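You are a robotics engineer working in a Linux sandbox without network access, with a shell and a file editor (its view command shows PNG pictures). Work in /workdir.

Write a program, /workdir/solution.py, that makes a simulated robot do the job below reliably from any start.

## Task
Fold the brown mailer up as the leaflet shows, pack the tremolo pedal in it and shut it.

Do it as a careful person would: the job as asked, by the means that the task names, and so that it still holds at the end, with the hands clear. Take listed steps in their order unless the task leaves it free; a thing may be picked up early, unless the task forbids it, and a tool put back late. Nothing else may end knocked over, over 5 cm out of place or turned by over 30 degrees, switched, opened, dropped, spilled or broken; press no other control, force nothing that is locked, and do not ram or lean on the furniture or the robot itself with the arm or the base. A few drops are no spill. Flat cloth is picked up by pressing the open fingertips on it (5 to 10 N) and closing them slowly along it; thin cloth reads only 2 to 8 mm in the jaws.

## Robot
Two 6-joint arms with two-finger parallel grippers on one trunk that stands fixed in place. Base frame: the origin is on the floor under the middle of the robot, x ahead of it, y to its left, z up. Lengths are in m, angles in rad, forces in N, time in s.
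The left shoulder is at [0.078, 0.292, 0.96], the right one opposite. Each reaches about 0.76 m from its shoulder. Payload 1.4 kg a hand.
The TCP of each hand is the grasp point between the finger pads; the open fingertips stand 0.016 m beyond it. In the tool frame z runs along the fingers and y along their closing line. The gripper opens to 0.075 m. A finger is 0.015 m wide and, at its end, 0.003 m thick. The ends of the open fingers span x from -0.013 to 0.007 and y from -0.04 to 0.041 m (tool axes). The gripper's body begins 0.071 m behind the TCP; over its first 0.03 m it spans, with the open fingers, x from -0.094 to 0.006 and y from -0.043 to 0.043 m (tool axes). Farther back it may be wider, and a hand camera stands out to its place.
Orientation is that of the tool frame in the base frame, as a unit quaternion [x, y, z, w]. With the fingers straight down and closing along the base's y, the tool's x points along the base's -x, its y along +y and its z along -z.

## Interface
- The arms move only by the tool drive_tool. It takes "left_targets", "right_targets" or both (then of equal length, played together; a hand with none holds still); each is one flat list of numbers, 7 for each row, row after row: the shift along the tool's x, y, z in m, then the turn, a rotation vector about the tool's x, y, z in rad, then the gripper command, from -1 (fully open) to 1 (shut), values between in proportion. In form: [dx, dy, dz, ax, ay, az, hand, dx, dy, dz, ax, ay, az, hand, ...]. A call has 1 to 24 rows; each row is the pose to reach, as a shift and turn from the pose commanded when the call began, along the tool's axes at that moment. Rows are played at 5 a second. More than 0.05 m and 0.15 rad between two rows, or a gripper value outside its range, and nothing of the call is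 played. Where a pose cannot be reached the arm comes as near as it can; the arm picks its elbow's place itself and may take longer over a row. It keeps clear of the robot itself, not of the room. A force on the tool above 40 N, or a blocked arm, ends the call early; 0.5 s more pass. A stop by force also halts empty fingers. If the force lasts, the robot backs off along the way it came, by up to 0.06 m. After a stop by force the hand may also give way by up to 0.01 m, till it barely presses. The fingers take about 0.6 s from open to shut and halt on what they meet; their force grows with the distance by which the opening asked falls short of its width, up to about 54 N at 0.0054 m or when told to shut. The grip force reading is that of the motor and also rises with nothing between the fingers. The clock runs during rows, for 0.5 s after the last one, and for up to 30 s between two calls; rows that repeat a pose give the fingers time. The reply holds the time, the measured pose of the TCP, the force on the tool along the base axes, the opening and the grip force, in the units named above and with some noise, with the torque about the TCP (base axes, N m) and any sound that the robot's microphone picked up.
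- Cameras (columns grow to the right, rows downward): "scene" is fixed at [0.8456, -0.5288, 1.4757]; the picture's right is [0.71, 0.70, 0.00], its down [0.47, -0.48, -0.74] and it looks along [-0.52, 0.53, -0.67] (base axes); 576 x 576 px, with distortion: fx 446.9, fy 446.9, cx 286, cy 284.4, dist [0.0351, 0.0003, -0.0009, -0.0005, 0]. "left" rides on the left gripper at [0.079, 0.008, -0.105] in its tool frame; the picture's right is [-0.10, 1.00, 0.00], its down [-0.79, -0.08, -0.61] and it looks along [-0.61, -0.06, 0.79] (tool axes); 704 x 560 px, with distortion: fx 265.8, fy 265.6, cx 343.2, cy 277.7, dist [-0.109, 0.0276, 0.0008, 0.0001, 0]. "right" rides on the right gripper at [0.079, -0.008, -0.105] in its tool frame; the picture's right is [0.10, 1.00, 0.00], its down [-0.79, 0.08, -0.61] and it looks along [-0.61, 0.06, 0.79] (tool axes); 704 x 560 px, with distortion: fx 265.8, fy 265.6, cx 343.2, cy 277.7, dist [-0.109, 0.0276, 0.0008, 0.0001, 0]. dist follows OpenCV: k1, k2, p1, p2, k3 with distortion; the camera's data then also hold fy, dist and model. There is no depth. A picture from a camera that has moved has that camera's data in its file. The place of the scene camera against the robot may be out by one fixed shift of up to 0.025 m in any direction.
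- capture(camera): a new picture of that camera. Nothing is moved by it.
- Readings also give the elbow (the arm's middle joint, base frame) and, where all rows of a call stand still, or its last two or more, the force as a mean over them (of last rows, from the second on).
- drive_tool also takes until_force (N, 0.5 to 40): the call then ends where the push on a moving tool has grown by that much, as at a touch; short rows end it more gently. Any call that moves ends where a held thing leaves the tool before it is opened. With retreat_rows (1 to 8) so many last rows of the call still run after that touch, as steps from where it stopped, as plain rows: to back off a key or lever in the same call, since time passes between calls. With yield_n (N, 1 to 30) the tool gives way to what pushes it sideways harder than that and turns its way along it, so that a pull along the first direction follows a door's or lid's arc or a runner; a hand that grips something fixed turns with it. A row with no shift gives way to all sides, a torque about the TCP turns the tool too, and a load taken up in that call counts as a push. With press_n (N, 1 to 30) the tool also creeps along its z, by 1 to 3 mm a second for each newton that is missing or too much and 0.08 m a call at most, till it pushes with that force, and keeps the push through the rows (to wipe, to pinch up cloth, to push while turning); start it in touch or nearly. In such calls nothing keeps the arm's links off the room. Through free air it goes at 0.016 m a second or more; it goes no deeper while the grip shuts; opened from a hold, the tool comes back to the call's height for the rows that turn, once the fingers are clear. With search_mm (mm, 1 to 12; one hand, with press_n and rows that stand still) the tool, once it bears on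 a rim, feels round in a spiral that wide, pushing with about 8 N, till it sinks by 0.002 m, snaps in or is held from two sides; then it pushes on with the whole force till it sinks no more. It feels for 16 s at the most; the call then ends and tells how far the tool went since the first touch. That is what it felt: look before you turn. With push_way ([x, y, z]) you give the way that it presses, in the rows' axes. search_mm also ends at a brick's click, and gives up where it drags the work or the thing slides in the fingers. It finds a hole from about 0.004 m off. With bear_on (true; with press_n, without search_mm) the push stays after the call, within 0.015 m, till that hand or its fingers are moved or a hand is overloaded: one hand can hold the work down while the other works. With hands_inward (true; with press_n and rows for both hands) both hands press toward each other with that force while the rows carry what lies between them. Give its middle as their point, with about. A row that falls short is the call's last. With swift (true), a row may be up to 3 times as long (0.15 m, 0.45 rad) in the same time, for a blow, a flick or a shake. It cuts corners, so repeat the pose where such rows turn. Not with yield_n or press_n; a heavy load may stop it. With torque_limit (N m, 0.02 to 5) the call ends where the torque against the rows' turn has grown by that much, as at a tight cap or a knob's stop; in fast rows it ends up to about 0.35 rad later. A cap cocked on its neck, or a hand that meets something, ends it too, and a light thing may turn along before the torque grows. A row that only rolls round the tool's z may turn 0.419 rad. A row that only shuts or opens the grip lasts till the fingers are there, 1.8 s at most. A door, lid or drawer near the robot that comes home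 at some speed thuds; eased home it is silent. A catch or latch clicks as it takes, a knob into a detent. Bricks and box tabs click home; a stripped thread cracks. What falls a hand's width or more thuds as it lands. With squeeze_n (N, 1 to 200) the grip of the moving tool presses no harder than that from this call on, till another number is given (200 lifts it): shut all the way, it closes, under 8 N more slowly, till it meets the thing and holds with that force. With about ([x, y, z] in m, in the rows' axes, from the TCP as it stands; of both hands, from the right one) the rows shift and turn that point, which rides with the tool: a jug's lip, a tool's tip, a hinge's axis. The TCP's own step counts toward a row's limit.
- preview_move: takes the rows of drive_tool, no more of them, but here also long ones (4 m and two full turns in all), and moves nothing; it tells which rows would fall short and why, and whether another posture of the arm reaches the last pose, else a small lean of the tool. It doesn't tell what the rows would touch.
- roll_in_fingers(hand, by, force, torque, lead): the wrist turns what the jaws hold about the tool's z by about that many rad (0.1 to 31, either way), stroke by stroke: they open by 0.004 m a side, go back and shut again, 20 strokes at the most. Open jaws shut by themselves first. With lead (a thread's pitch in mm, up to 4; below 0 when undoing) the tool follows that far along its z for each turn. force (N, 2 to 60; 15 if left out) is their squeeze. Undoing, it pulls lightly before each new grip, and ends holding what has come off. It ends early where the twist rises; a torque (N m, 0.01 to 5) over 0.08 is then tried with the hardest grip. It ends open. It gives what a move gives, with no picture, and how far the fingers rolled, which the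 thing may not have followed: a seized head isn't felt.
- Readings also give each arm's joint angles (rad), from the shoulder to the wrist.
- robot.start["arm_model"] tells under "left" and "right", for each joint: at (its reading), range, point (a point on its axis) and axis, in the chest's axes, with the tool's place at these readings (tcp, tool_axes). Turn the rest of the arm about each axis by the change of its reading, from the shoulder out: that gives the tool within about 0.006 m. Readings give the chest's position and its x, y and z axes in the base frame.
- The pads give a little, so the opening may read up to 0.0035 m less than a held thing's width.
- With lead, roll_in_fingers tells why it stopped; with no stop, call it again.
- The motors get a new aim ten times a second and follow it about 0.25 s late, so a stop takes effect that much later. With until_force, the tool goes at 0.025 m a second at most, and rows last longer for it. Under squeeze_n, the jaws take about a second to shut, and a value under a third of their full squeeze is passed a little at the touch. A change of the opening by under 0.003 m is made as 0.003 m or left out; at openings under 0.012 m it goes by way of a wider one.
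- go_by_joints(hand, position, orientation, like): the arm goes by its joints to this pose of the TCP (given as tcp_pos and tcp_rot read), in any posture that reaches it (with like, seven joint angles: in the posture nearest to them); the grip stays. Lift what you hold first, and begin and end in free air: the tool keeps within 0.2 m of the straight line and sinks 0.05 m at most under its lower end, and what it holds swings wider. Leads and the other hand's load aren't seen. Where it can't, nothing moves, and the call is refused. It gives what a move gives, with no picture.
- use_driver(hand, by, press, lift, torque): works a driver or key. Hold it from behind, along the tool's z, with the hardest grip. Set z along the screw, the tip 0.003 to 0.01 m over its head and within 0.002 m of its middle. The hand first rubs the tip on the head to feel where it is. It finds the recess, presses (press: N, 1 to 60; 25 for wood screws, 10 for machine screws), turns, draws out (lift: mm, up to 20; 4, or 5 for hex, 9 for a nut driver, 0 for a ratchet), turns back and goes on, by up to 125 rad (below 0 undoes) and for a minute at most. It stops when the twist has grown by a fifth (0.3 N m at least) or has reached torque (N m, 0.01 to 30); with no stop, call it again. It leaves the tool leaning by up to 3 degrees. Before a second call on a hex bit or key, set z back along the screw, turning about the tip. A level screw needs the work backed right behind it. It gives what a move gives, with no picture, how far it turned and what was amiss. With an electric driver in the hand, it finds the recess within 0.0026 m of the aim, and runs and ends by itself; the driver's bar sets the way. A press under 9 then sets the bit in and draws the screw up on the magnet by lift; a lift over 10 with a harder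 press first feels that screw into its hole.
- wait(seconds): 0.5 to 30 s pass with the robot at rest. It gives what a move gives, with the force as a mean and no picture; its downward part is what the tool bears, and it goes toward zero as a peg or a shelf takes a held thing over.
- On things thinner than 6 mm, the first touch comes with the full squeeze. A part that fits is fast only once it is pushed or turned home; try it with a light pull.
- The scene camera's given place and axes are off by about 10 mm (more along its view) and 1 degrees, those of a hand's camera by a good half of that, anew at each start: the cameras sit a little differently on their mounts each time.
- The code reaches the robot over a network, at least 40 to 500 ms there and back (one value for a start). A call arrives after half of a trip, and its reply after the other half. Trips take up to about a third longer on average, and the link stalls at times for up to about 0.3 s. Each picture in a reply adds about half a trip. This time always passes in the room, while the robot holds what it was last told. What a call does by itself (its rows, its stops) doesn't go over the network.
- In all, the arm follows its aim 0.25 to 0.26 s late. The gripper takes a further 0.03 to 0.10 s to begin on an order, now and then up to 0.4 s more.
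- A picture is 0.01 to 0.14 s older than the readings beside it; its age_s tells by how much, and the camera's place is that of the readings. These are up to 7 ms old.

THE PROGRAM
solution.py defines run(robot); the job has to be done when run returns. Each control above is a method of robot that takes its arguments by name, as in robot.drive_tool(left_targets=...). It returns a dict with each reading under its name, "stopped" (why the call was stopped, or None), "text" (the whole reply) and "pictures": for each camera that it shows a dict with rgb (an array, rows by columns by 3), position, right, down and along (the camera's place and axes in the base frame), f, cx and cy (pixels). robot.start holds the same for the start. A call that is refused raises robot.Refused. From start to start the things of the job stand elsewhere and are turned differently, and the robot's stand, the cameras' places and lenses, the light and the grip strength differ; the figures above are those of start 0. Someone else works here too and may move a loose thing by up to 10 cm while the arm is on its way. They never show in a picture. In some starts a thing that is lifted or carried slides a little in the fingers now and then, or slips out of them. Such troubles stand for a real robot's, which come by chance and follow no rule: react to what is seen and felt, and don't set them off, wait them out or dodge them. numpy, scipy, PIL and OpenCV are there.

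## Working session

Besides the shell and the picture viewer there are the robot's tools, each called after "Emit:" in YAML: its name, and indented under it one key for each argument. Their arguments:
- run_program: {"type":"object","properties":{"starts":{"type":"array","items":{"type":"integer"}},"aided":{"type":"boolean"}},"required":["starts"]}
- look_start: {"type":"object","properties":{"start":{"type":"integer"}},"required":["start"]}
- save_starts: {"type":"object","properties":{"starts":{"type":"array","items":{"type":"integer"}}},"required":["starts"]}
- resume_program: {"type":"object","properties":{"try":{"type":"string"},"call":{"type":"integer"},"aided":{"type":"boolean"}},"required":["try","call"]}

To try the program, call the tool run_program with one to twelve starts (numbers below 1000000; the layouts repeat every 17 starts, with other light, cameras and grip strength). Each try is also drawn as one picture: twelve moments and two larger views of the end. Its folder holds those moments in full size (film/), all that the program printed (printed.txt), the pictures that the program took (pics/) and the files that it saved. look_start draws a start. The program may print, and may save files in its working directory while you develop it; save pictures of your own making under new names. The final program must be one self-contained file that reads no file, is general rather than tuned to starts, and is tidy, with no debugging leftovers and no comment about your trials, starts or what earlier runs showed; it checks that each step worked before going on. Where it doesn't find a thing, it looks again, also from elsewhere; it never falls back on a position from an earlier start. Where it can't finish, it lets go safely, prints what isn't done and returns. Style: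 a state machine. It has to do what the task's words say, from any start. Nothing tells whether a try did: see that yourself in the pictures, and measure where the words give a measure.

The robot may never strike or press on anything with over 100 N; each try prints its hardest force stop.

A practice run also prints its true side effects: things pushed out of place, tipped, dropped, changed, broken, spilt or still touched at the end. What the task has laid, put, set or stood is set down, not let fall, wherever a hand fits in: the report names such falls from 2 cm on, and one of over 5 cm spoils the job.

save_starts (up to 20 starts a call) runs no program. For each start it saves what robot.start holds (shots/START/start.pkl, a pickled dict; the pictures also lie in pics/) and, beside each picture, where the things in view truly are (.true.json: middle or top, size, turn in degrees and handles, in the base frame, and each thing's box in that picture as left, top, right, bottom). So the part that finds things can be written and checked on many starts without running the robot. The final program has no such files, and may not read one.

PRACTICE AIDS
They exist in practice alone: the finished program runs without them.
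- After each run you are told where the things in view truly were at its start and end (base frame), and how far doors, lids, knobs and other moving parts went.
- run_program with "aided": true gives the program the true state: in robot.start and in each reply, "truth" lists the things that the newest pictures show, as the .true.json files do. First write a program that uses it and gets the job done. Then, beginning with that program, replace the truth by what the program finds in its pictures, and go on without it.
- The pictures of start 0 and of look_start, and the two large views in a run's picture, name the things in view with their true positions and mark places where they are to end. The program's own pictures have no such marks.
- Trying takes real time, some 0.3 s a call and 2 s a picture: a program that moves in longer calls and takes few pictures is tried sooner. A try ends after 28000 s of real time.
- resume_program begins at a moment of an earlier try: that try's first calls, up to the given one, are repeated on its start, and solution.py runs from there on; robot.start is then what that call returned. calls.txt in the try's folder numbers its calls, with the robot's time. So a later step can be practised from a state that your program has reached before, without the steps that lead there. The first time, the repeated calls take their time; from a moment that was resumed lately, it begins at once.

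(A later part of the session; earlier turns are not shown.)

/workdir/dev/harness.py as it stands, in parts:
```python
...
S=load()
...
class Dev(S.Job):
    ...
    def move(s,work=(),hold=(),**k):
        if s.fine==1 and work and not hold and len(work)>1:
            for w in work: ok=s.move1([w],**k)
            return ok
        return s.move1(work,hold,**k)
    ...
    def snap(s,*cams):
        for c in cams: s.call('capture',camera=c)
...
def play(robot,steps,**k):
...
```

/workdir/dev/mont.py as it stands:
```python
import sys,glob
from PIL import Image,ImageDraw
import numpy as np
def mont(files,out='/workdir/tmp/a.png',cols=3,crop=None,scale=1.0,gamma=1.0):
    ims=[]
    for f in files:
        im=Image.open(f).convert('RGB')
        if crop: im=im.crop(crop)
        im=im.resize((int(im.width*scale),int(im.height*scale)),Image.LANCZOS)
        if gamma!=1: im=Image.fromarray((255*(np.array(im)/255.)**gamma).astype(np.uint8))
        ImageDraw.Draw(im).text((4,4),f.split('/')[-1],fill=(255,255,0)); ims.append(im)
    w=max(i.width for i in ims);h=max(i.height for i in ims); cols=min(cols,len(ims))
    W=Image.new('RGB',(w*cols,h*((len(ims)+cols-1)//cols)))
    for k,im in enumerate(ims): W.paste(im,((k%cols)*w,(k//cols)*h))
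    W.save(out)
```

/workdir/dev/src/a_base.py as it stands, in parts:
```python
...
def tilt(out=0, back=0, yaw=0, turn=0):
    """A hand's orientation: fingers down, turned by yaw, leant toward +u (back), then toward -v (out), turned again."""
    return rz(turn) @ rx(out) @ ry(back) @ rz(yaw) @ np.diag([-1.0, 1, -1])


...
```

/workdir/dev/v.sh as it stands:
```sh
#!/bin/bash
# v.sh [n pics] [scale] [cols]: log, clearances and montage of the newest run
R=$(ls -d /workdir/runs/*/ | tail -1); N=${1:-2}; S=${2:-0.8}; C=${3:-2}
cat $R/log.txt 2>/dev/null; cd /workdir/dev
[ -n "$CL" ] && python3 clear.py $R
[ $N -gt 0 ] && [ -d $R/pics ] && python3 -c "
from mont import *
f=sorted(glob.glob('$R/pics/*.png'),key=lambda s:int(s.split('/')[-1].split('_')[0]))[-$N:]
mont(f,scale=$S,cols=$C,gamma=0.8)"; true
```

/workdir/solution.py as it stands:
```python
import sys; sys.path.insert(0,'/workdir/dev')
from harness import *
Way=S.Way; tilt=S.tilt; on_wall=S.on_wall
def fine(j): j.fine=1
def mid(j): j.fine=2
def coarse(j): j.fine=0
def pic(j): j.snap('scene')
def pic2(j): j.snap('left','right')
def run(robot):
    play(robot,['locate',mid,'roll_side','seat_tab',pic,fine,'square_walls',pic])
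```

```bash
cd /workdir; cat dev/src/c_job.py; cat dev/clear.py dev/scan.py
```

```text
def on_wall(end, angle, v, radius=45.0, off=3.0):
    """A point beside the outer face of the front (end -1) or the back (end 1) wall."""
    a = np.radians(angle)
    return np.array([end * (WALL_U + radius * np.cos(a) + off * np.sin(a)), v,
                     CARD / 2 + radius * np.sin(a) - off * np.cos(a)])


def square_to_wall(end, angle, push, along=0.0):
    """A force that folds that wall, with a part toward its crease."""
    a = np.radians(angle)
    return [-end * (push * np.sin(a) + along * np.cos(a)), 0, push * np.cos(a) - along * np.sin(a)]


def slant(R):
    """The way up and back along the fingers, for each mm of height."""
    return np.r_[R[:2, 2] / max(-R[2, 2], 0.95) * -1, 1]


class Job(Body):
    def __init__(self, robot):
        super().__init__(robot)
        self.angles = {}

    def ready(self):
        self.move(work=[Way([0, -170, 110], tilt(10), 60)], hold=[Way([0, 170, 110], tilt(-10), 60)])

    def press(self, u, v, R, width, force=20):
        self.move(hold=[Way([u, v, 0] + min(80, self.where(self.hold)[2]) * slant(R), R, width), Way([u, v, CARD + 3]),
                        Way(force=[0, 0, -force])], step=15)

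    def let_go(self, height=80):
        T = self.to_box(self.hold.row.goal)
        self.move(hold=[Way(force=[0, 0, 0]), Way(T[:3, 3] + height * slant(T[:3, :3]))])

    def get_under(self, place, direction=0, flipped=False, lift=8, push=5.5):
        """Lift a flat flap by friction on its edge, and roll the fingertip's other corner under it."""
        sign = -1 if flipped else 1
        frame = rz(direction) @ np.diag([sign, 1, 1])

        def corner(inward, z, R=None, force=None):
            return Way(np.r_[place, 0] + frame @ [0, inward, z], R if R is None else frame @ R @ np.diag([1, sign, 1]),
                       40, force and frame @ force, finger=-sign, x=-6)

        self.move([corner(-6, 30, tilt(8, 2, turn=8)), corner(-6, 6)])
        self.move([corner(-6, -6)], step=5, settle=1)
        table = self.where(self.work, -sign, -6)[2] + 0.6
        z = table + lift
        self.move([corner(0, table, force=[0, 2, -6]), *[corner(0, table, force=[0, push, -6])] * 2,
                   corner(0, table, force=[0, push, 0]), corner(0.5, z, force=[0, push, 1]),
                   corner(1, z, tilt(10, -26, turn=8)), corner(1, z, tilt(28, -26), [0, push - 1, 1]),
                   corner(1, z, tilt(48, -25, turn=-3), [0, push - 2, 1])], step=4, turn=6)
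        return table

    def lift_wing(self):
        self.side = LEFT
        self.press(85, 10, tilt(-52, 0, 180, 35), 0, 28)
        table = self.get_under([137.5, -116.6], -32)

        def under(angle, force):
            a = np.radians(angle)
            return Way([142, -WING_V - 30 * np.cos(a), 2 + 30 * np.sin(a)], force=force, finger=-1)

        self.move([Way([141, -104, table + 8], tilt(52, -22, turn=-15), force=[0, 2, 0], finger=-1),
                   under(35, [0, 2, 2]), under(58, [0, 2, 1]), Way(), Way(), under(25, [0, 0, 0]),
                   Way([138, -135, 14], finger=-1)], step=6)
        self.let_go(40)

    def raise_back(self):
        self.side = LEFT
        self.press(-20, 42, tilt(-52, 0, 180, 35), 0, 28)

        def under(angle, push=2.8, R=None, v=-56):
            return Way(on_wall(1, angle, v, 84, 5), R, None, square_to_wall(1, angle, push))

        self.move([Way([126, -128, 7], tilt(54, -8, turn=-42), 0), Way([134, -100, 6]), Way([133, -84, 6], tilt(56, -8, turn=-30), force=[0, 0, 1.5]),
                   under(12, 2.5, tilt(62, -5, turn=-18), -78), under(24, 2.8, tilt(70, 0, turn=-8), -70), under(36, 2.8, tilt(68, 4), -60)], step=8)
        self.move([under(48, R=tilt(60, 8)), under(60, R=tilt(54, 12)), under(75), under(90),
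                   under(105, R=tilt(54, 5)), under(120, 3.2, tilt(54, -5)), under(140, 3.5, tilt(54, -12))], step=10)
        self.call("wait", seconds=8)
        self.move([under(115, 1, tilt(54, 5)), under(90, 0, tilt(54, 15)), under(68, 0), Way([85, -150, 100], tilt(45, 0, turn=-20)), Way([10, -190, 130], tilt(10))])
        self.let_go()

    def lift_front(self):
        """Tip the blank back by its lid, pinch the front wall as it rises, and fold it up against the table."""
        self.side = RIGHT
        back = self.angles["back"]

        def on_lid(angle):
            return Way(on_wall(1, angle, 15, 180, -4))

        def pinch(angle, shift=0, width=None, force=None, radius=42, spin=40):
            return Way(on_wall(-1, angle, -42, radius, 0) + [shift, 0, 0], ry(angle - 90) @ tilt(spin, 0, 90), width, force)

        self.move(work=[Way([-60, -150, 110], tilt(30, 0, 90)), pinch(50, -9, 36, radius=85)],
                  hold=[Way([-10, 110, 180], tilt(-20, -15, -90), 0), on_lid(back + 12)])
        self.move(hold=[on_lid(back - 21)], step=8, settle=1)
        self.move([pinch(45, -9), pinch(45, -9, 12), Way()], step=8)
        self.move(hold=[on_lid(back + 12), Way([-10, 130, 180])], step=12)
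        self.move([pinch(45, -9, 0), Way(), pinch(48, -9, force=[0, 0, -7])], step=8)
        self.move([pinch(angle) for angle in (60, 75, 90, 103)], step=8)
        self.move([pinch(85), pinch(60), pinch(58, force=[0, 0, 0]), pinch(58, width=36), pinch(58, radius=85)], step=8)

    def raise_front(self):
        self.side = RIGHT
        self.move(hold=[Way([0, 70, 100], tilt(-19, -18, -90))])
        self.press(22, 38, tilt(-19, -18, -90), 0, 26)

        def under(angle, push=4.8, R=None, radius=49):
            return Way(on_wall(-1, angle, -37, radius, 4), R, None, square_to_wall(-1, angle, push))

        self.move([Way([-102, -45, 65], tilt(50, 0, 130, -56), 0), under(30, 0)], [Way(R=tilt(-19, -9, -90))], step=10)
        self.move([under(45, 0, tilt(54, 0, 140, -58)), under(60, 3), under(75, R=tilt(60, 0, 145, -54)), under(90),
                   under(105, R=tilt(60, 0, 155, -44)), under(120), under(132), under(144, 6, tilt(60, 0, 160, -38))], step=7)
        self.call("wait", seconds=8)
        self.move([under(115, 1), under(90, 0), under(68, 0), Way([-85, -60, 80])])
        self.move(hold=[Way(R=tilt(-15, -17, -90))])
        self.let_go()

    def brace(self):
        """Press the base down with open fingers, which also keep the front and back walls from folding too far."""
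        self.move(hold=[Way([0, 85, 100], tilt(-35, -2, -90), 36)])
        self.press(1, 45, tilt(-35, -2, -90), 36, 24)

    def fold_ear(self, end):
        def round_crease(angle, R=None, z=24, radius=30):
            a = np.radians(angle)
            return Way([end * (WALL_U + 1 - radius * np.sin(a)), -EAR_V - radius * np.cos(a), z], R)

        behind = end * (WALL_U + 20 + 36 / np.tan(np.radians(self.angles["back" if end > 0 else "front"])))
        if end > 0:
            first, last = tilt(57), tilt(62, -8, 0, -18)
            self.move([Way([0, -160, 70], first, 0), Way([behind, -150, 35])])
        else:
            first = last = tilt(38, 0, 90)
            self.move([Way([0, -150, 80], first, 0), Way([behind, -140, 60])])
        self.move([Way([behind, -108, 24]), round_crease(-20), round_crease(5), round_crease(30), round_crease(55, last), round_crease(80),
                   round_crease(100), round_crease(112), Way(), Way(), Way()], step=8)
        self.move([round_crease(70), round_crease(40, None, 30, 50), Way([0, -150, 60])])

    def raise_side(self):
        table = self.get_under([-12, -SIDE_END])

        def on_inner(outer, inner):
            """Where the fingers pinch the inner wall, given the slopes of both walls."""
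            a, b = np.radians([outer, inner])
            reach = OUTER_V + HEIGHT * np.cos(a) + 38 * np.cos(b)
            return [-12, -reach, CARD / 2 + HEIGHT * np.sin(a) + 38 * np.sin(b)]

        self.move([Way([-12, 16 - SIDE_END, table + 9], force=[0, 1, 0], finger=-1, x=-6)], step=4)
        self.move([Way(on_inner(3, 25), tilt(60, -25), force=[0, 0, 0], finger=-1), Way(width=0, finger=-1), Way(), Way(), Way()], step=8)
        self.move([Way(on_inner(2, 30), tilt(60, -25), force=[0, 7, 0])], step=8)
        self.move([Way(on_inner(2, inner), tilt(90 - inner, -28)) for inner in (45, 65, 85)], step=8)
        self.move([Way(on_inner(2, inner), tilt(90 - inner, -28), force=[0, -9, 0]) for inner in (88, 105, 125)], step=8)
        self.move([Way(on_inner(outer, 112), tilt(-22, -28), force=[0, 0, 0]) for outer in (15, 35, 55, 78)], step=8)
        self.move([Way(on_inner(42, 98), tilt(-8, -28)), Way(width=30), Way(np.array(on_inner(42, 98)) + [0, -3, 45]), Way([-12, -175, 115], tilt(15, -28))])

    def roll_side(self):
        def outer(v, z, lean, width):
            return Way([-2, v, z], tilt(lean, -28), width, finger=-1)

        def inner(v, z, lean, width):
            return Way([-2, v, z], tilt(lean, -28), width, finger=1)

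        self.move([outer(-190, 30, 55, 66), outer(-135, 20, 55, 66), outer(-105, 32, 55, 66), outer(-87, 36, 55, 66)], step=15)
        self.move([inner(-47, 80, 46, 60), inner(-40, 61, 28, 52), inner(-40, 45, 12, 47), inner(-45, 30, 2, 40), inner(-54, 22, 0, 31),
                   inner(-63, 21, 0, 22), inner(-69, 20, 0, 16)], step=8)
        self.move([Way([-2, -80.3, 20], width=0), Way(), Way(), Way()], squeeze_n=12)
        self.move([Way([-2, -80.3, 16], force=[0, 0, -12])], settle=1)
        self.move([Way([-2, -80.3, 12], force=[0, 0, -24])], settle=1)
        self.move([Way(force=[0, 0, -2])])
        self.move([Way(width=26, force=[0, 0, 0]), Way([-20, -80, 75])], squeeze_n=200)

    def square_walls(self):
        self.move([Way([-20, -110, 95], tilt(38, 0, 90), 0), Way([-82, -75, 75]), Way([-78, -62, 42]), Way([-53, -62, 42], force=[1.5, 0, 0]), Way(),
                   Way([-72, -70, 50], force=[0, 0, 0]), Way([-60, -130, 80])], step=10)
        self.move([Way([20, -140, 60], tilt(60)), Way([85, -120, 34], tilt(67)), Way([82, -74, 30])], step=15)
        self.move([Way([54, -74, 30], force=[-1.5, 0, 0]), Way(), Way([68, -76, 30], force=[0, 0, 0]), Way([68, -125, 36]), Way([0, -140, 80], tilt(45))], step=8)

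    def seat_tab(self):
        self.move([Way([0, -82, 80], tilt(10, 0, 90), 0), Way([0, -82, 62]), Way(force=[0, 0, -14]), Way(), Way([0, -82, 80], force=[0, 0, 0])], step=10)
"clearances along a trace: clear.py [run dir] ; or a fake run of solution.py with no argument"
import sys,os; sys.path.insert(0,'/workdir/dev')
from harness import *
import geo,cv2
from scipy.spatial import ConvexHull,cKDTree
from scipy.spatial.transform import Rotation
def surface(V,d=7):
    H=ConvexHull(V); out=[V]
    for t in H.simplices:
        a,b,c=V[t]; n=int(max(np.linalg.norm(b-a),np.linalg.norm(c-a),np.linalg.norm(c-b))/d)+1
        i,j=np.triu_indices(n+1); out.append(a+np.outer(i/n,b-a)+np.outer((n-j)/n,c-a))
    P=np.vstack(out); _,k=np.unique(np.round(P/(d*.6)),axis=0,return_index=True); return np.vstack([V,P[k]])
HC={}
def cloud(arm,tip,w,q):
    q,miss=arm.solve(tip@S.inverse(S.TIP),q); T,P,A=arm.chain(q); wi=int(round(w/2))*2
    if wi not in HC: HC[wi]={n:surface(v,3.5 if n[0]=='f' else 7) for n,v in geo.hand(wi).items()}
    C={n:S.apply(T,v) for n,v in HC[wi].items()}
    c6=S.apply(T,[-44,0,0]); c5=P[4]+A[4]*((c6-P[4])@A[4]); c4=P[3]+A[3]*((c5-P[3])@A[3]); c3=P[2]+A[2]*((c4-P[2])@A[2])
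    for n,a,b,r in (('m6',c6-T[:3,2]*150,c6-T[:3,2]*195,32),('m5',c5-A[4]*20,c5-A[4]*88,30),('m4',c4-A[3]*40,c4+A[3]*40,33),('fore',c4,c3,33)):
        C[n]=np.vstack([geo.cyl(a+(b-a)*t,a+(b-a)*(t+.1),r,16) for t in np.linspace(0,.9,5)]+[[a,b]])
    return C,q,miss
SDF={}
for k,p in S.PANELS.items():
    im=np.ones((900,900),np.uint8); cv2.fillPoly(im,[np.round(p.outline[:,::-1]+400).astype(np.int32)],0); SDF[k]=cv2.distanceTransform(im,cv2.DIST_L2,5)
def bodydist(V):
    e=np.stack([V[:,0]-150,V[:,2]-850,np.abs(V[:,1])-422],1); c=np.stack([np.hypot(V[:,0]-60,np.abs(V[:,1])-300)-78,V[:,2]-859],1)
    return min((np.linalg.norm(np.maximum(x,0),axis=1)+np.minimum(x.max(1),0)).min() for x in (e,c))-5
def check(arms,trace,card=True,skip=()):
    arms={a.name:a for a in arms.values()}; state=None; cmd={}
    for t in trace:
        if state is None: state={n:(v[2],v[1],v[0]) for n,v in t['now'].items()}
        n=max(len(v) for v in t['rows'].values()); worst={}
        def note(k,v,lim):
            if v<lim and v<worst.get(k,1e9): worst[k]=v
        for i in sorted(set(list(range(0,n,2))+[n-1])):
            C={}
            for h in arms:
                if h in t['rows']:
                    r=t['rows'][h][min(i,len(t['rows'][h])-1)]; state[h]=(r[2],r[1],state[h][2]); cmd[h]=r[0]
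                C[h],q,miss=cloud(arms[h],*state[h]); state[h]=(*state[h][:2],q)
                if h not in t['rows']: continue
                m=np.degrees(np.minimum(q-arms[h].limits[:,0],arms[h].limits[:,1]-q)); note('%s j%d'%(h[0],m.argmin()+1),m.min(),8); note(h[0]+' miss',-miss,-1)
                note(h[0]+' elbow',np.degrees(3.05-q[2]),12)
                for p,V in C[h].items():
                    if not(p[0]=='f' and p[-1]=='0'): note('%s.%s table'%(h[0],p),V[:,2].min()-740,8)
                    note('%s.%s leaflet'%(h[0],p),((790+0.8*(V[:,2]-740)-V[:,0]-V[:,1])/1.62).min(),0)
                    if p!='fore': note('%s.%s body'%(h[0],p),bodydist(V),12)
            names={h:np.concatenate([[p]*len(V) for p,V in C[h].items()]) for h in C}; A={h:np.vstack(list(C[h].values())) for h in C}
            d,k=cKDTree(A['left']).query(A['right'],distance_upper_bound=30); j=d.argmin()
            if d[j]<30: note('L.%s R.%s'%(names['left'][k[j]],names['right'][j]),d[j],12)
            K={h:cloud(arms[h],cmd[h]@S.TIP,state[h][1],state[h][2])[0] for h in arms if h in cmd}
            if len(K)==2:
                N={h:np.concatenate([[p]*len(V) for p,V in K[h].items()]) for h in K}; B={h:np.vstack(list(K[h].values())) for h in K}
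                d,k=cKDTree(B['left']).query(B['right'],distance_upper_bound=30); j=d.argmin()
                if d[j]<30: note('cmd L.%s R.%s'%(N['left'][k[j]],N['right'][j]),d[j],15)
            for h in t['rows']:
                for p,V in K[h].items():
                    if p!='fore': note('cmd %s.%s body'%(h[0],p),bodydist(V),8)
                q,miss=arms[h].solve(cmd[h],state[h][2]); m=np.degrees(np.minimum(q-arms[h].limits[:,0],arms[h].limits[:,1]-q)); note('cmd %s j%d'%(h[0],m.argmin()+1),m.min(),4)
            if card and i==n-1:
                PP=S.panel_poses(t['a1'])
                for h in arms:
                    for k,T in PP.items():
                        V=S.apply(S.inverse(t['box']@T),A[h]); ij=np.clip(np.round(V[:,:2]+400).astype(int),0,899)
                        d=np.hypot(SDF[k][ij[:,0],ij[:,1]],np.maximum(np.abs(V[:,2]-1.35)-1.35,0)); j=d.argmin()
                        if not(k=='base' and names[h][j][0]=='f'): note('%s.%s~%s'%(h[0],names[h][j],SH.get(k,k)),d[j],3)
        if worst: print(t['call'],t['tag'][:10],'; '.join('%s %.0f'%kv for kv in worst.items()))
class Fake:
    def __init__(s,i=15):
        s.start=pickle.load(open(f'/workdir/runs/004_start{i}/log.pkl','rb'))[0] if i in(6,8,15) else pickle.load(open(f'/workdir/shots/{i}/start.pkl','rb'))
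        s.r=dict(s.start,text='',stopped=None); s.arms={n:S.Arm(s.start,k) for k,n in S.NAME.items()}
    def put(s,n,T):
        a=s.arms[n]; a.reading=T; a.q=a.solve(T,a.q)[0]
        s.r[n+'_tcp_pos']=T[:3,3]/1000; s.r[n+'_tcp_rot']=Rotation.from_matrix(T[:3,:3]).as_quat(); s.r[n+'_joint angles']=np.insert(a.q,2,0)
    def drive_tool(s,squeeze_n=None,**k):
        for n,a in s.arms.items():
            if n+'_targets' in k:
                R=np.reshape(k[n+'_targets'],(-1,7)); T0=a.reading; P=np.eye(4)
                for r in R:
                    D=S.pose(r[:3]*1000,S.rotation(r[3:6])); E=S.inverse(P)@D; P=D; s.put(n,T0@D)
                    if np.linalg.norm(E[:3,3])>49 or np.linalg.norm(S.rotation_vector(E[:3,:3]))>0.149: print('LONG ROW',n)
                s.r[n+'_width']=(1-R[-1,6])*0.0375
        s.r['time']+=len(R)*.2+.8; return dict(s.r)
    def wait(s,seconds): s.r['time']+=seconds; return dict(s.r)
    def capture(s,camera): return dict(s.r)
if __name__=='__main__':
    if len(sys.argv)>1:
        d=sys.argv[1] if sys.argv[1]!='last' else max(glob.glob('/workdir/runs/*/'),key=os.path.getmtime)
        check(*pickle.load(open(d+'/trace.pkl','rb')))
    else:
        os.chdir('/workdir/tmp'); ns={}; exec(open('/workdir/solution.py').read(),ns); ns['run'](Fake())
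        check(*pickle.load(open('trace.pkl','rb')),card=False)
"margins of candidate hand poses: design aid"
from clear import *
import itertools
tilt,Way,on_wall=S.tilt,S.Way,S.on_wall
def job(box=(380,55,10),side=-1):
    j=S.Job(Fake()); j.box=S.flat_pose(*box); j.side=side; return j
def place(j,arm,p,R,w=0,F=(0,0,0),finger=0):
    goal=j.to_world(S.pose(np.array(p,float)-R@[0,finger*w/2,0],R))
    q=arm.q
    T0=arm.tip(); 
    for t in (.34,.67):
        d=S.rotation_vector(T0[:3,:3].T@goal[:3,:3]); q=arm.solve(S.pose(T0[:3,3]+t*(goal[:3,3]-T0[:3,3]),T0[:3,:3]@S.rotation(t*d)),q)[0]
    C,q,miss=cloud(arm,goal,w,q); H=dict(arm=arm,C=C,q=q,miss=miss,p=S.apply(j.to_world(S.pose(p)),[0,0,0]),K=C,qc=q)
    if np.any(F):
        qc,_=arm.joints_for(goal,q,j.box[:3,:3]@(np.array(F)*[1,-j.side,1])); H['K'],H['qc'],_=cloud(arm,arm.chain(qc)[0]@S.TIP,w,qc)
    H['A']=np.vstack(list(C.values())); H['B']=np.vstack(list(H['K'].values())); H['n']=np.concatenate([[p]*len(V) for p,V in C.items()])
    return H
def margins(j,H,angles,other=None,free=14,skip=(),leaf=810):
    m={}; a=H['arm']
    for q in (H['q'],H['qc']):
        r=np.degrees(np.minimum(q-a.limits[:,0],a.limits[:,1]-q)); k='j%d'%(r.argmin()+1); m[k]=min(m.get(k,99),(r.min()-3)*1.5)
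    m['elbow']=(np.degrees(3.05-H['q'][2])-5)*1.5
    if H['miss']>1: m['miss']=-H['miss']
    far=np.linalg.norm(H['A']-H['p'],axis=1)>free; V=H['A'][far]; n=H['n'][far]
    big=~np.isin(n,('f10','f-10'))
    m['table']=V[big,2].min()-743; m['leaflet']=((leaf+0.8*(V[:,2]-740)-V[:,0]-V[:,1])/1.62).min()
    m['body']=min(bodydist(H[k][H['n']!='fore']) for k in 'AB')
    if other is not None:
        if 'tA' not in other: other['tA']=cKDTree(other['A']); other['tB']=cKDTree(other['B'])
        m['hands']=min(other['tA'].query(H['A'],distance_upper_bound=40)[0].min(),40)-5; m['cmdhands']=min(other['tB'].query(H['B'],distance_upper_bound=40)[0].min(),40)-5
    near=np.linalg.norm(V-j.box[:3,3],axis=1)<260; V=V[near]; n=n[near]; big=big[near]
    for ang in angles if isinstance(angles,list) else [angles]:
      for k,T in S.panel_poses(ang).items():
        if k in skip: continue
        W=S.apply(S.inverse(j.box@T),V); ij=np.clip(np.round(W[:,:2]+400).astype(int),0,899)
        d=np.hypot(SDF[k][ij[:,0],ij[:,1]],np.maximum(np.abs(W[:,2]-1.35)-1.35,0))*np.where(big,1,4); i=d.argmin(); key=n[i]+'~'+SH.get(k,k); m[key]=min(m.get(key,99),d[i]-2)
    return m
def worst(m,n=2): return ' '.join('%s %.0f'%kv for kv in sorted(m.items(),key=lambda kv:kv[1])[:n])
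def best(j,arm,cands,p,angles,other=None,w=0,F=(0,0,0),finger=0,n=4,**k):
    out=[]
    for c in cands:
        m=margins(j,place(j,arm,p,tilt(*c),w,F,finger),angles,other,**k); out.append((min(m.values()),c,m))
    out.sort(key=lambda x:-x[0])
    for v,c,m in out[:n]: print('   ',c,worst(m))
    return out
```

```bash
cd /workdir; ls runs | tail -8; cat runs/051*/log.txt; ls runs/051*/pics; dev/v.sh 2 1.0 2 >/dev/null
```

```text
044_start15
045_start15
046_start15
047_start15
048_start15
049_start15
050_start15
051_start15
== locate call 120 t=218 lfe-7 F75 rfe69 ri22 rt31 ro37 B65 rbe60 lw24
121 roll_side: R[-2,-89,34] F[0,-2,0] w66 F72 rfe86 ri29 rt41 ro81 B64 rbe84
122 roll_side: R[2,-68,25] F[0,-1,9] w17 rfe91 ri90 rt77 ro91 rbe90
123 roll_side: R[1,-80,22] F[-1,0,1] w9 rfe89 ri107 rt73 rbe89
124 roll_side: R[0,-81,19] F[-3,-1,23] w9 
   !! heard: click
125 roll_side: R[-6,-85,11] F[-4,0,31] w9 ri100 rt81
126 roll_side: R[2,-80,19] F[-4,0,19] w9 
127 roll_side: R[-20,-81,73] F[0,0,-1] w26 ro89
== roll_side call 128 t=235 lfe-7 F72 rfe89 ri99 rt80 ro89 B64 rbe89 lw24
130 seat_tab: R[0,-82,78] F[0,0,0] w0 
== seat_tab call 131 t=242 lfe-7 F72 rfe89 ri99 rt80 ro89 B64 rbe89 lw24
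133 square_wal: R[-21,-111,94] F[2,0,0] w0 
134 square_wal: R[-84,-75,75] F[2,0,0] w0 
135 square_wal: R[-79,-63,43] F[0,-1,0] w0 
136 square_wal: R[-67,-63,43] F[-6,-1,4] w0 F74
137 square_wal: R[-67,-63,43] F[-6,-1,6] w0 
138 square_wal: R[-74,-71,50] F[1,-1,-1] w0 
139 square_wal: R[-60,-130,79] F[1,0,-1] w0 
140 square_wal: R[20,-142,61] F[-1,1,0] w0 
141 square_wal: R[86,-122,34] F[-1,0,1] w0 
142 square_wal: R[81,-75,30] F[3,0,-1] w0 
143 square_wal: R[60,-75,29] F[6,0,0] w0 B73
144 square_wal: R[60,-75,29] F[6,-2,-1] w0 
145 square_wal: R[70,-76,31] F[-2,1,1] w0 
146 square_wal: R[69,-126,36] F[-2,1,-1] w0 
147 square_wal: R[0,-141,80] F[2,0,0] w0 
== square_walls call 148 t=269 lfe-7 F74 rfe89 ri99 rt80 ro89 B73 rbe89 lw24
164_scene.json
164_scene.png
182_scene.json
182_scene.png
```

View /workdir/tmp/a.png

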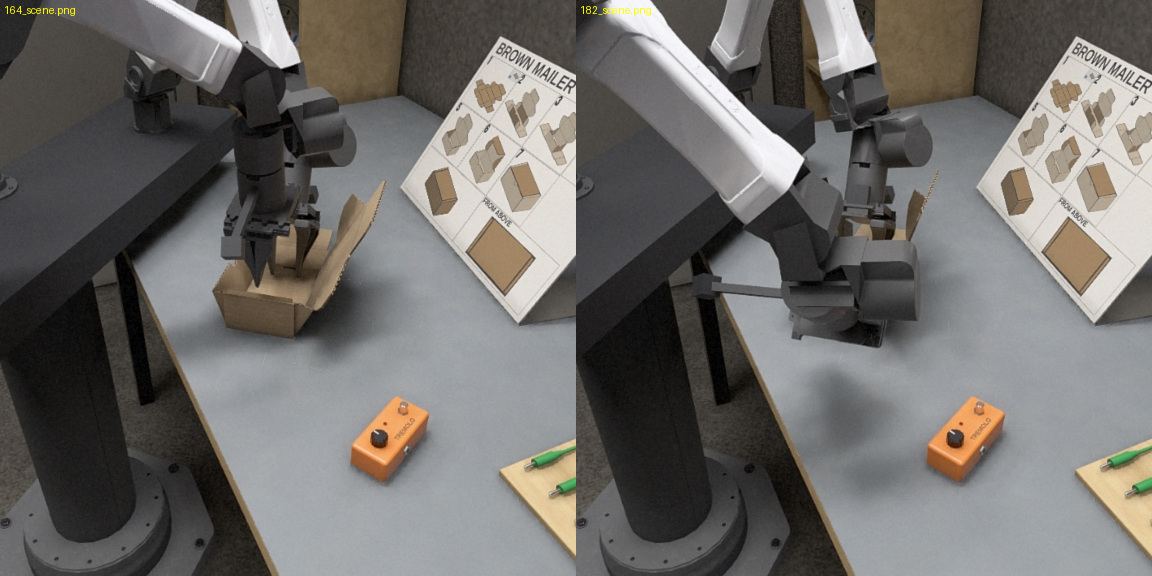

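```bash
cd /workdir; cat runs/050*/log.txt; cat runs/048*/log.txt | tail -30; cat dev/geo.py
```

```text
== locate call 48 t=128 lfe-6 F84 rfe-6 B70 lw24
49 brace: L[0,85,101] F[-1,1,0] w36 
50 press: L[-7,51,0] F[1,2,27] w36 
== brace call 51 t=135 lfe-6 F84 rfe-6 B70 lw24
52 fold_ear: R[0,-151,81] F[-1,0,0] w0 
53 fold_ear: R[-72,-141,61] F[1,1,0] w0 
54 fold_ear: R[-71,-108,25] F[-1,0,1] w0 
55 fold_ear: R[-58,-109,25] F[-1,0,1] w0 rfe-3
56 fold_ear: R[-48,-110,25] F[-3,1,2] w0 F92 rfe5
57 fold_ear: R[-39,-107,24] F[-3,0,2] w0 rfe27
58 fold_ear: R[-30,-99,24] F[-3,-1,0] w0 lfe-8 rfe55
59 fold_ear: R[-25,-89,23] F[-2,-2,1] w0 rfe83
60 fold_ear: R[-25,-80,23] F[-2,-3,1] w0 rfe111
61 fold_ear: R[-23,-73,22] F[-1,-3,1] w0 rfe125
62 fold_ear: R[-23,-73,22] F[-1,-2,1] w0 
63 fold_ear: R[-23,-73,22] F[-1,-2,1] w0 
64 fold_ear: R[-23,-73,22] F[0,-3,0] w0 
65 fold_ear: R[-21,-92,23] F[1,0,0] w0 F87 rfe79
66 fold_ear: R[-15,-119,29] F[1,0,-2] w0 F84 rfe69
67 fold_ear: R[-1,-152,58] F[-1,1,0] w0 
== fold_ear[-1] call 68 t=154 lfe-7 F84 rfe69 B70 lw24
69 fold_ear: R[0,-162,69] F[0,1,1] w0 
70 fold_ear: R[81,-151,35] F[-2,1,1] w0 
71 fold_ear: R[80,-110,27] F[-1,0,0] w0 
72 fold_ear: R[58,-110,23] F[2,0,-1] w0 B74 rbe6
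73 fold_ear: R[48,-111,23] F[3,-1,0] w0 B81 rbe16
74 fold_ear: R[35,-108,22] F[2,0,-2] w0 rbe37
75 fold_ear: R[24,-100,23] F[1,-1,0] w0 rbe61
76 fold_ear: R[18,-87,22] F[0,-1,-1] w0 rbe84
77 fold_ear: R[17,-77,23] F[0,-1,1] w0 B77 rbe99
78 fold_ear: R[20,-70,24] F[-1,-1,1] w0 B75 rbe110
79 fold_ear: R[19,-70,24] F[-1,-1,0] w0 
80 fold_ear: R[20,-70,24] F[-1,0,1] w0 
81 fold_ear: R[20,-70,24] F[-1,-1,2] w0 
82 fold_ear: R[22,-92,22] F[0,1,-2] w0 rbe77
83 fold_ear: R[18,-120,29] F[1,0,-2] w0 rbe60
84 fold_ear: R[1,-151,59] F[1,0,-1] w0 
== fold_ear[1] call 85 t=174 lfe-7 F84 rfe69 B75 rbe60 lw24
86 get_under: R[-11,-210,31] F[0,0,0] w40 
87 get_under: R[-12,-210,8] F[0,0,1] w40 
88 get_under: R[-12,-211,-3] F[0,0,6] w40 
89 get_under: R[-13,-207,-3] F[-1,-4,5] w40 
90 get_under: R[-13,-204,-2] F[2,-5,6] w40 
91 get_under: R[-13,-204,-2] F[2,-4,6] w40 
92 get_under: R[-13,-201,-2] F[0,-4,-1] w40 
93 get_under: R[-13,-201,5] F[-1,-4,-2] w40 ro2
94 get_under: R[-13,-201,7] F[1,-4,-1] w40 ri2 rt2
95 get_under: R[-13,-201,8] F[0,-3,1] w40 ro3
96 get_under: R[-14,-199,11] F[0,0,0] w40 ri2 rt3 ro6
97 raise_side: R[-14,-189,7] F[-1,-1,0] w40 
98 raise_side: R[-13,-178,18] F[0,0,0] w40 ri5 rt6 ro11
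99 raise_side: R[-12,-174,22] F[0,3,1] w2 ri12 rt10 ro7
100 raise_side: R[-12,-174,22] F[-1,2,1] w2 
101 raise_side: R[-12,-174,22] F[0,2,0] w2 
102 raise_side: R[-12,-174,22] F[-1,3,0] w2 
103 raise_side: R[-14,-171,25] F[1,-2,0] w2 ri10 ro9
104 raise_side: R[-15,-164,34] F[1,-6,1] w2 box[0,-2,0,0,0] ri13 rt21 ro10
105 raise_side: R[-14,-154,40] F[-3,-7,1] w2 ri11 rt44 ro9
106 raise_side: R[-13,-141,43] F[-1,-6,1] w2 ri8 rt68
107 raise_side: R[-13,-149,41] F[0,5,0] w2 box[0,-2,0,0,0] ri16 rt65 ro7
108 raise_side: R[-13,-140,40] F[0,4,0] w2 box[0,-2,0,0,0] ri34
109 raise_side: R[-14,-129,41] F[-4,3,2] w2 box[0,-2,0,0,0] ri52 rt60 ro12
110 raise_side: R[-13,-129,50] F[1,-1,-2] w2 box[0,-2,0,0,0] ri37 rt59 ro17
111 raise_side: R[-13,-120,68] F[0,0,-1] w2 box[0,-2,0,0,0] F80 rfe71 ri30 rt46 ro36 B72 rbe62
112 raise_side: R[-13,-103,82] F[-2,-2,-3] w2 box[0,-2,0,0,0] F75 rfe78 ri21 rt32 ro58 B65 rbe73
113 raise_side: R[-14,-81,91] F[-3,-2,-4] w2 box[0,-2,0,0,1] rfe86 ri12 rt20 ro80 rbe84
114 raise_side: R[-13,-122,76] F[3,2,0] w2 box[0,-2,0,0,0] rfe71 ri22 rt31 ro45 rbe63
115 raise_side: R[-14,-122,76] F[1,0,0] w30 box[0,-2,0,0,0] rfe69 ro37 rbe60
116 raise_side: R[-13,-123,120] F[0,0,-1] w30 box[0,-2,0,0,0] 
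117 raise_side: R[-13,-175,115] F[2,1,0] w30 box[0,-2,0,0,0] 
== raise_side call 118 t=216 lfe-7 F75 rfe69 ri22 rt31 ro37 B65 rbe60 lw24
== locate call 119 t=217 lfe-7 F75 rfe69 ri22 rt31 ro37 B65 rbe60 lw24
120 roll_side: R[-2,-191,30] F[1,0,1] w66 
121 roll_side: R[-3,-135,21] F[0,-1,2] w66 F73 rfe72 ri34 rt53 ro50 B64 rbe67
122 roll_side: R[-2,-105,32] F[1,0,-1] w66 rfe79 rt51 ro64 rbe75
123 roll_side: R[-2,-90,35] F[-1,-3,0] w66 rfe85 ri29 rt42 ro79 rbe84
124 roll_side: R[-2,-48,80] F[1,-1,-2] w60 rfe86 ri30 rt47 ro82 rbe85
125 roll_side: R[-1,-40,63] F[1,-1,1] w52 rfe88 ri38 rt60 ro86 rbe88
126 roll_side: R[0,-38,48] F[0,0,2] w46 rfe89 ri45 rt68 ro89 rbe89
127 roll_side: R[0,-43,32] F[-1,0,1] w40 ri49 rt85
128 roll_side: R[0,-53,20] F[-1,0,2] w30 ri66 rt88
129 roll_side: R[1,-64,19] F[0,-2,8] w20 F72 rfe91 ri82 rt83 ro90
   !! stopped in row 1 (right hand): the held thing left the tool; the commanded pose is now the measured one
131 roll_side: R[1,-69,16] F[1,0,3] w15 rfe89 ri101 rt72
132 roll_side: R[0,-74,14] F[-2,-1,1] w11 ri108 rt70
   !! stopped in row 1 (right hand): the held thing left the tool; the commanded pose is now the measured one
134 roll_side: R[0,-80,14] F[-1,0,-1] w10 rt71
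135 roll_side: R[0,-80,14] F[-1,0,0] w10 
136 roll_side: R[-1,-80,14] F[-1,-1,1] w30 rt70
137 roll_side: R[-11,-82,87] F[0,0,-1] w30 
== roll_side call 138 t=240 lfe-7 F72 rfe89 ri109 rt70 ro90 B64 rbe89 lw24
140 square_wal: R[-19,-111,95] F[-1,0,1] w0 rfe71 rt45 ro49 rbe65
141 square_wal: R[-82,-76,75] F[1,0,-1] w0 
142 square_wal: R[-79,-62,42] F[0,0,1] w0 
143 square_wal: R[-51,-62,43] F[-3,-1,1] w0 F92 rfe86 ro43 rbe61
144 square_wal: R[-51,-62,43] F[-2,0,3] w0 
145 square_wal: R[-70,-70,50] F[1,1,-1] w0 F84 rfe78
146 square_wal: R[-60,-131,78] F[-1,0,-1] w0 
147 square_wal: R[20,-141,60] F[-1,1,1] w0 
148 square_wal: R[86,-121,33] F[-2,1,0] w0 
149 square_wal: R[81,-74,28] F[1,0,0] w0 
150 square_wal: R[56,-75,30] F[6,0,0] w0 rfe74 ro34 B81 rbe70
151 square_wal: R[56,-75,30] F[5,-1,-1] w0 
152 square_wal: R[67,-76,30] F[-2,1,1] w0 F82 ro36 B77 rbe67
153 square_wal: R[69,-125,36] F[-2,0,1] w0 
154 square_wal: R[0,-141,80] F[1,-1,0] w0 
== square_walls call 155 t=269 lfe-7 F82 rfe74 ri109 rt45 ro36 B77 rbe67 lw24
157 seat_tab: R[-2,-82,78] F[-1,1,-1] w0 B76 rbe66
158 seat_tab: R[-1,-81,64] F[-1,-1,2] w0 rfe71 ro32 rbe62
159 seat_tab: R[-2,-82,60] F[2,0,17] w0 
160 seat_tab: R[-2,-82,60] F[0,0,14] w0 
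161 seat_tab: R[-1,-82,78] F[0,0,-2] w0 F81 ro34 B75
== seat_tab call 162 t=278 lfe-7 F81 rfe71 ri109 rt45 ro34 B75 rbe63 lw24
20 lift_front: R[-111,-41,65] F[0,-1,1] w36 L[40,13,182] F[-1,1,-1] w0 
21 lift_front: L[141,15,156] F[-2,2,0] w0 box[1,0,0,12,11] B70
22 lift_front: R[-86,-44,30] F[0,0,1] w12 box[3,0,0,13,11] 
23 lift_front: L[-8,130,180] F[1,0,1] w0 box[3,0,0,13,11] 
24 lift_front: R[-85,-45,31] F[0,2,4] w3 box[-5,-1,-1,0,0] F46
25 lift_front: R[-35,-42,43] F[0,-1,9] w2 box[3,3,0,0,0] F101
26 lift_front: R[-90,-41,73] F[0,1,-1] w36 box[3,3,0,0,0] F50
== lift_front call 27 t=92 F50 B70 lw24
== locate call 28 t=93 F50 B70 lw24
29 raise_fron: L[-1,69,101] F[0,0,1] w0 lbe-1 rbe-1 L0
30 press: L[13,43,-1] F[0,1,26] w0 
31 raise_fron: R[-91,-39,22] F[0,0,1] w0 L[14,44,0] F[-1,-1,24] w0 
32 raise_fron: R[-84,-38,33] F[0,1,1] w0 
33 raise_fron: R[-69,-38,46] F[-1,1,-3] w0 F68
34 raise_fron: R[-56,-38,55] F[-2,0,0] w0 F83
35 raise_fron: R[-45,-38,56] F[-3,0,-1] w0 F95
36 raise_fron: R[-34,-40,52] F[-3,0,1] w0 F108
37 raise_fron: R[-24,-40,48] F[-3,-1,3] w0 F120
38 raise_fron: R[-14,-40,42] F[-1,1,1] w0 F132
39 raise_fron: R[-9,-40,34] F[-7,-2,8] w0 lfe-14 F142 rfe-14
41 raise_fron: R[-27,-37,49] F[-2,0,0] w0 lfe-6 F118 rfe-6
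42 raise_fron: R[-51,-38,48] F[-1,0,0] w0 F91
43 raise_fron: R[-68,-38,45] F[1,0,-1] w0 F84
44 raise_fron: R[-85,-60,81] F[-1,2,-2] w0 
45 raise_fron: L[14,42,0] F[-1,1,25] w0 
46 let_go: L[-1,58,84] F[1,-1,-1] w0 
== raise_front call 47 t=127 lfe-6 F84 rfe-6 B70 lw24
"offline collision model (mm)"
from util import *
from lib0 import Kin,inv,pose,joints,read_pose
from scipy.spatial import ConvexHull
def th(z): return np.interp(-z,[-16,0,10,30,55],[2.5,5,7,14,23])
def cyl(a,b,r,n=10):
    a,b=np.array(a,float),np.array(b,float); d=(b-a)/np.linalg.norm(b-a); e=np.cross(d,[.3,.5,.8]); e/=np.linalg.norm(e); f=np.cross(d,e)
    t=np.arange(n)*2*np.pi/n; c=r*(np.cos(t)[:,None]*e+np.sin(t)[:,None]*f); return np.vstack([a+c,b+c])
def hand(w):
    "convex pieces in the tool frame"
    P={}
    for s in (1,-1):
        for k,poly in enumerate(([(6.5,16),(-5,16),(-20,0),(-40,-20),(10,-20)],[(-40,-20),(10,-20),(15,-55),(-90,-55),(-90,-46),(-60,-36)])):
            P['f%d%d'%(s,k)]=np.array([(x,s*(w/2+t*th(z)),z) for x,z in poly for t in (0,1)])
    y=max(43,w/2+25); P['plate']=np.array([(x,b*y,z) for x in (-94,6) for b in (1,-1) for z in (-55,-85)])
    P['cyl']=cyl((-44,0,-85),(-44,0,-150),30); P['stalk']=cyl((-15,0,-135),(80,0,-118),9); P['cam']=cyl((79,0,-105),(95,0,-126),20)
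    return P
def arm(k,q,w):
    T,Pj,A=k.fk(q,True); Pj=Pj*1000
    P={n:v@T[:3,:3].T+T[:3,3]*1000 for n,v in hand(w).items()}
    z=T[:3,2]; c6=T[:3,3]*1000+T[:3,:3]@[-44,0,0]
    c5=Pj[4]+A[4]*((c6-Pj[4])@A[4]); c4=Pj[3]+A[3]*((c5-Pj[3])@A[3]); d=(c5-c4)/np.linalg.norm(c5-c4)
    P['m6']=cyl(c6-z*150,c5-z*5,32); P['m5']=cyl(c5-A[4]*20,c5-A[4]*88,30)
    P['m4']=cyl(c4-A[3]*40,c4+A[3]*40,32); c3=Pj[2]+A[2]*((c4-Pj[2])@A[2]); P['fore']=cyl(c4,c3,33)
    return P,(c3,c4,c5,c6)
if __name__=='__main__':
    ims=[]
    for i,h in ((15,'right'),(1,'left'),(2,'right')):
        s,_=load_start(i); k=Kin(s['arm_model'][h]); q=joints(s,h); P,C=arm(k,q,75); p=s['pictures']['scene']
        T,Pj,A=k.fk(q,True)
        if i==15: print(np.round((Pj-T[:3,3])@T[:3,:3]*1000),np.round(A@T[:3,:3],2),k.rng,np.round((np.array(C)-T[:3,3]*1000)@T[:3,:3]))
        im=cv2.resize((255*(p['rgb']/255.)**0.6).astype(np.uint8),None,fx=1.2,fy=1.2)
        for n,v in P.items():
            x=proj(p,cam_T(p),v/1000)*1.2; cv2.polylines(im,[cv2.convexHull(x.astype(np.int32))],True,(255,0,0))
        ims.append(im)
    Image.fromarray(np.hstack(ims)).save('../tmp/a.png')
```

```bash
cd /workdir; cat > solution.py <<'E'
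import sys; sys.path.insert(0,'/workdir/dev')
from harness import *
Way=S.Way; tilt=S.tilt; on_wall=S.on_wall
def fine(j): j.fine=1
def mid(j): j.fine=2
def coarse(j): j.fine=0
def pic(j): j.snap('scene')
def hard(j):
    j.move([Way([-20, -110, 95], tilt(38, 0, 90), 0), Way([-82, -75, 75]), Way([-78, -66, 45]), Way([-66, -66, 45])],step=10)
    for f in (4,8,12,16,20):
        j.move([Way([-62,-66,45],force=[f,0,0])],[Way(force=[-f*0.8,0,-30])],settle=2)
    j.move([Way([-72, -70, 50], force=[0, 0, 0]), Way([-60, -130, 80])],[Way(force=[0,0,-24])], step=10)
def run(robot):
    play(robot,['locate',mid,hard,pic])
E
```

```text
(no output)
```

Emit:
resume_program:
  try: "051_start15"
  call: 128
  aided: true

```text
start 15: the program ran to its end; ended at 253 s after 10 calls; force stops 0; side effects: pedal box is still touched; picture: runs/052_start15/film.png
truly, at the start (base frame, m): brown mailer middle [0.38, 0.055, 0.741], turned -80.0 degrees; tremolo pedal middle [0.605, -0.161, 0.756], turned 73.0 degrees; brown mailer inside top [0.384, 0.055, 0.743], turned -80.0 degrees; brown mailer left front ear middle [0.29, 0.141, 0.741], turned to -0.0 degrees (shut 90.0, open 0.0); brown mailer left outer wall middle [0.361, 0.166, 0.741], turned to -0.0 degrees (shut 90.0, open 0.0); brown mailer front wall middle [0.306, 0.042, 0.741], turned to 0.0 degrees (shut 90.0, open 0.0); brown mailer right front ear middle [0.324, -0.056, 0.741], turned to -0.0 degrees (shut 90.0, open 0.0); brown mailer left wall top middle [0.355, 0.198, 0.741], turned to -0.0 degrees (shut 90.0, open 0.0); brown mailer right inner wall middle [0.41, -0.119, 0.741], turned to -0.0 degrees (shut 90.0, open 0.0); brown mailer right wall top middle [0.404, -0.088,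 0.741], turned to -0.0 degrees (shut 90.0, open 0.0); brown mailer right outer wall middle [0.399, -0.056, 0.741], turned to -0.0 degrees (shut 90.0, open 0.0); brown mailer left inner wall middle [0.35, 0.229, 0.741], turned to -0.0 degrees (shut 90.0, open 0.0); brown mailer left back ear middle [0.436, 0.166, 0.741], turned to 0.0 degrees (shut 90.0, open 0.0); brown mailer back wall middle [0.454, 0.068, 0.741], turned to -0.0 degrees (shut 90.0, open 0.0); brown mailer right back ear middle [0.469, -0.031, 0.741], turned to 0.0 degrees (shut 90.0, open 0.0); brown mailer left lid wing middle [0.511, 0.172, 0.741], turned to 0.0 degrees (shut 90.0, open 0.0)
truly, at the end (base frame, m): brown mailer middle [0.406, 0.061, 0.741], turned -66.0 degrees; tremolo pedal middle [0.605, -0.161, 0.756], turned 73.0 degrees; brown mailer inside top [0.409, 0.063, 0.743], turned -66.0 degrees; brown mailer left outer wall middle [0.36, 0.164, 0.742], turned to 0.5 degrees (shut 90.0, open 0.0); brown mailer left front ear middle [0.314, 0.129, 0.767], turned to -6.7 degrees (shut 90.0, open 0.0); brown mailer front wall middle [0.356, 0.039, 0.769], turned to 74.4 degrees (shut 90.0, open 0.0); brown mailer left back ear middle [0.419, 0.177, 0.766], turned to -1.1 degrees (shut 90.0, open 0.0); brown mailer back wall middle [0.46, 0.086, 0.768], turned to 63.8 degrees (shut 90.0, open 0.0); brown mailer left wall top middle [0.346, 0.193, 0.742], turned to -0.1 degrees (shut 90.0, open 0.0); brown mailer right front ear middle [0.407, -0.026, 0.773], turned to 89.1 degrees (shut 90.0, open 0.0); brown mailer left inner wall middle [0.334, 0.222, 0.742], turned to -0.1 degrees (shut 90.0, open 0.0); brown mailer left lid wing middle [0.445, 0.179, 0.837], turned to 24.2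 degrees (shut 90.0, open 0.0); brown mailer right wall top middle [0.439, -0.012, 0.8], turned to 77.2 degrees (shut 90.0, open 0.0); brown mailer right inner wall middle [0.437, -0.009, 0.773], turned to 102.0 degrees (shut 90.0, open 0.0); brown mailer lid middle [0.49, 0.099, 0.834], turned to -0.2 degrees (shut 90.0, open 0.0); brown mailer right outer wall middle [0.44, -0.015, 0.771], turned to 89.3 degrees (shut 90.0, open 0.0)
truly, parts that move: brown mailer left front ear turns from 90 (shut) to 0 (open) degrees: -0 at the start, -6.8 to -0 on the way, -6.7 at the end; brown mailer left outer wall turns from 90 (shut) to 0 (open) degrees: -0 at the start, -0 to 0.8 on the way, 0.5 at the end; brown mailer front wall turns from 90 (shut) to 0 (open) degrees: 0 at the start, 0 to 74.9 on the way, 74.4 at the end; brown mailer right front ear turns from 90 (shut) to 0 (open) degrees: -0 at the start, -0 to 90.6 on the way, 89.1 at the end; brown mailer left wall top turns from 90 (shut) to 0 (open) degrees: -0 at the start, -0.1 to -0 on the way, -0.1 at the end; brown mailer right inner wall turns from 90 (shut) to 0 (open) degrees: -0 at the start, -0 to 107.3 on the way, 102 at the end; brown mailer right wall top turns from 90 (shut) to 0 (open) degrees: -0 at the start, -0 to 81.4 on the way, 77.2 at the end; brown mailer right outer wall turns from 90 (shut) to 0 (open) degrees: -0 at the start, -0 to 90.6 on the way, 89.3 at the end
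```

```bash
cd /workdir; dev/v.sh 0
```

```text
== locate call 129 t=236 lfe-7 F72 rfe89 ri99 rt80 ro89 B64 rbe89 lw24
131 hard: R[-70,-66,46] F[-2,0,1] w0 
132 hard: R[-66,-66,46] F[-6,-1,2] w0 L[-10,53,-2] F[4,-2,24] w36 F74 rt80
133 hard: R[-58,-69,47] F[-8,-2,2] w0 L[-11,51,-3] F[7,0,26] w35 box[2,0,2,0,0] 
134 hard: R[-46,-71,48] F[-6,-3,0] w0 L[-11,51,-3] F[12,-1,26] w35 box[8,1,6,0,0] 
135 hard: R[-26,-74,50] F[-7,-3,-2] w0 L[-15,51,-3] F[13,0,27] w35 box[17,4,15,0,0] 
136 hard: R[-19,-70,55] F[-9,-5,3] w0 L[-18,51,-3] F[12,2,31] w36 box[19,6,18,0,0] F75 ri101 rt78
137 hard: R[-60,-132,79] F[1,0,-1] w0 L[-10,53,0] F[-2,2,26] w36 box[19,6,18,0,0] 
```

```bash
cd /workdir; cat runs/042*/log.txt | head -30; cat runs/048*/log.txt | head -5; ls -t tmp/ck | wc -l
```

```text
4 press: R[73,19,-15] F[5,-2,20] w0 
5 get_under: L[134,-121,8] F[-2,-1,0] w40 
6 get_under: L[135,-121,-2] F[-2,-1,7] w40 
7 get_under: L[140,-114,9] F[-1,-1,-1] w40 lw10
8 lift_wing: L[140,-134,13] F[0,0,-1] w40 lw24
9 let_go: R[86,42,40] F[0,-1,-1] w0 
== lift_wing call 10 t=31 lw24
== locate call 11 t=32 lw24
12 press: R[-31,50,-10] F[4,-3,19] w0 
13 raise_back: L[123,-64,41] F[1,-4,-2] w0 box[4,-4,-4,0,1] B31 lw34 L4
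14 raise_back: L[-3,-52,67] F[4,-2,7] w0 box[4,-4,-5,0,0] B136 lw25 rw-9 L-2
16 raise_back: L[9,-189,128] F[-1,0,-1] w0 box[4,-4,-4,0,0] B79 rw-1 L1
17 let_go: R[-19,73,89] F[1,0,-1] w0 box[4,-4,-4,0,0] 
== raise_back call 18 t=65 B79 lw25
== locate call 19 t=66 B79 lw25
20 ready: R[1,-171,111] F[-1,-1,0] w60 L[-1,170,109] F[-1,0,0] w60 lbe-1 rbe-1
22 press: L[23,59,1] F[1,0,20] w0 box[9,-15,4,67,43] lo2 lbe0 B66 L28
23 raise_fron: R[-90,-152,90] F[0,0,0] w60 box[-1,-14,-2,64,43] rfe-1 B64
24 get_under: R[-101,-114,31] F[0,-1,0] w40 box[-1,-14,-2,65,43] 
25 get_under: R[-99,-113,8] F[0,1,1] w40 box[-1,-14,-2,65,43] lo3 rbe0
26 get_under: R[-98,-114,-2] F[-2,0,9] w40 box[-1,-14,-2,65,43] 
27 get_under: R[-98,-113,-2] F[-3,1,10] w40 box[-1,-14,-2,65,43] 
28 get_under: R[-80,-97,0] F[0,-1,0] w40 box[-1,-14,-2,65,43] 
29 get_under: R[-77,-94,1] F[-2,0,1] w40 box[-1,-14,-2,65,43] 
30 get_under: R[-74,-95,1] F[-2,-1,-1] w40 box[-1,-14,-2,65,43] 
31 get_under: R[-74,-95,8] F[-1,0,-2] w40 box[0,-14,-1,65,43] 
32 get_under: R[-69,-97,13] F[0,0,0] w40 box[5,-15,2,66,43] rfe6 B66
33 get_under: R[-73,-102,15] F[1,0,0] w40 box[5,-15,2,66,43] rfe1
34 get_under: R[-79,-106,17] F[-1,0,1] w40 box[5,-15,2,66,43] F1
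35 raise_fron: R[-84,-97,10] F[-1,-1,1] w40 box[5,-15,2,66,43] 
20 lift_front: R[-111,-41,65] F[0,-1,1] w36 L[40,13,182] F[-1,1,-1] w0 
21 lift_front: L[141,15,156] F[-2,2,0] w0 box[1,0,0,12,11] B70
22 lift_front: R[-86,-44,30] F[0,0,1] w12 box[3,0,0,13,11] 
23 lift_front: L[-8,130,180] F[1,0,1] w0 box[3,0,0,13,11] 
24 lift_front: R[-85,-45,31] F[0,2,4] w3 box[-5,-1,-1,0,0] F46
140
```

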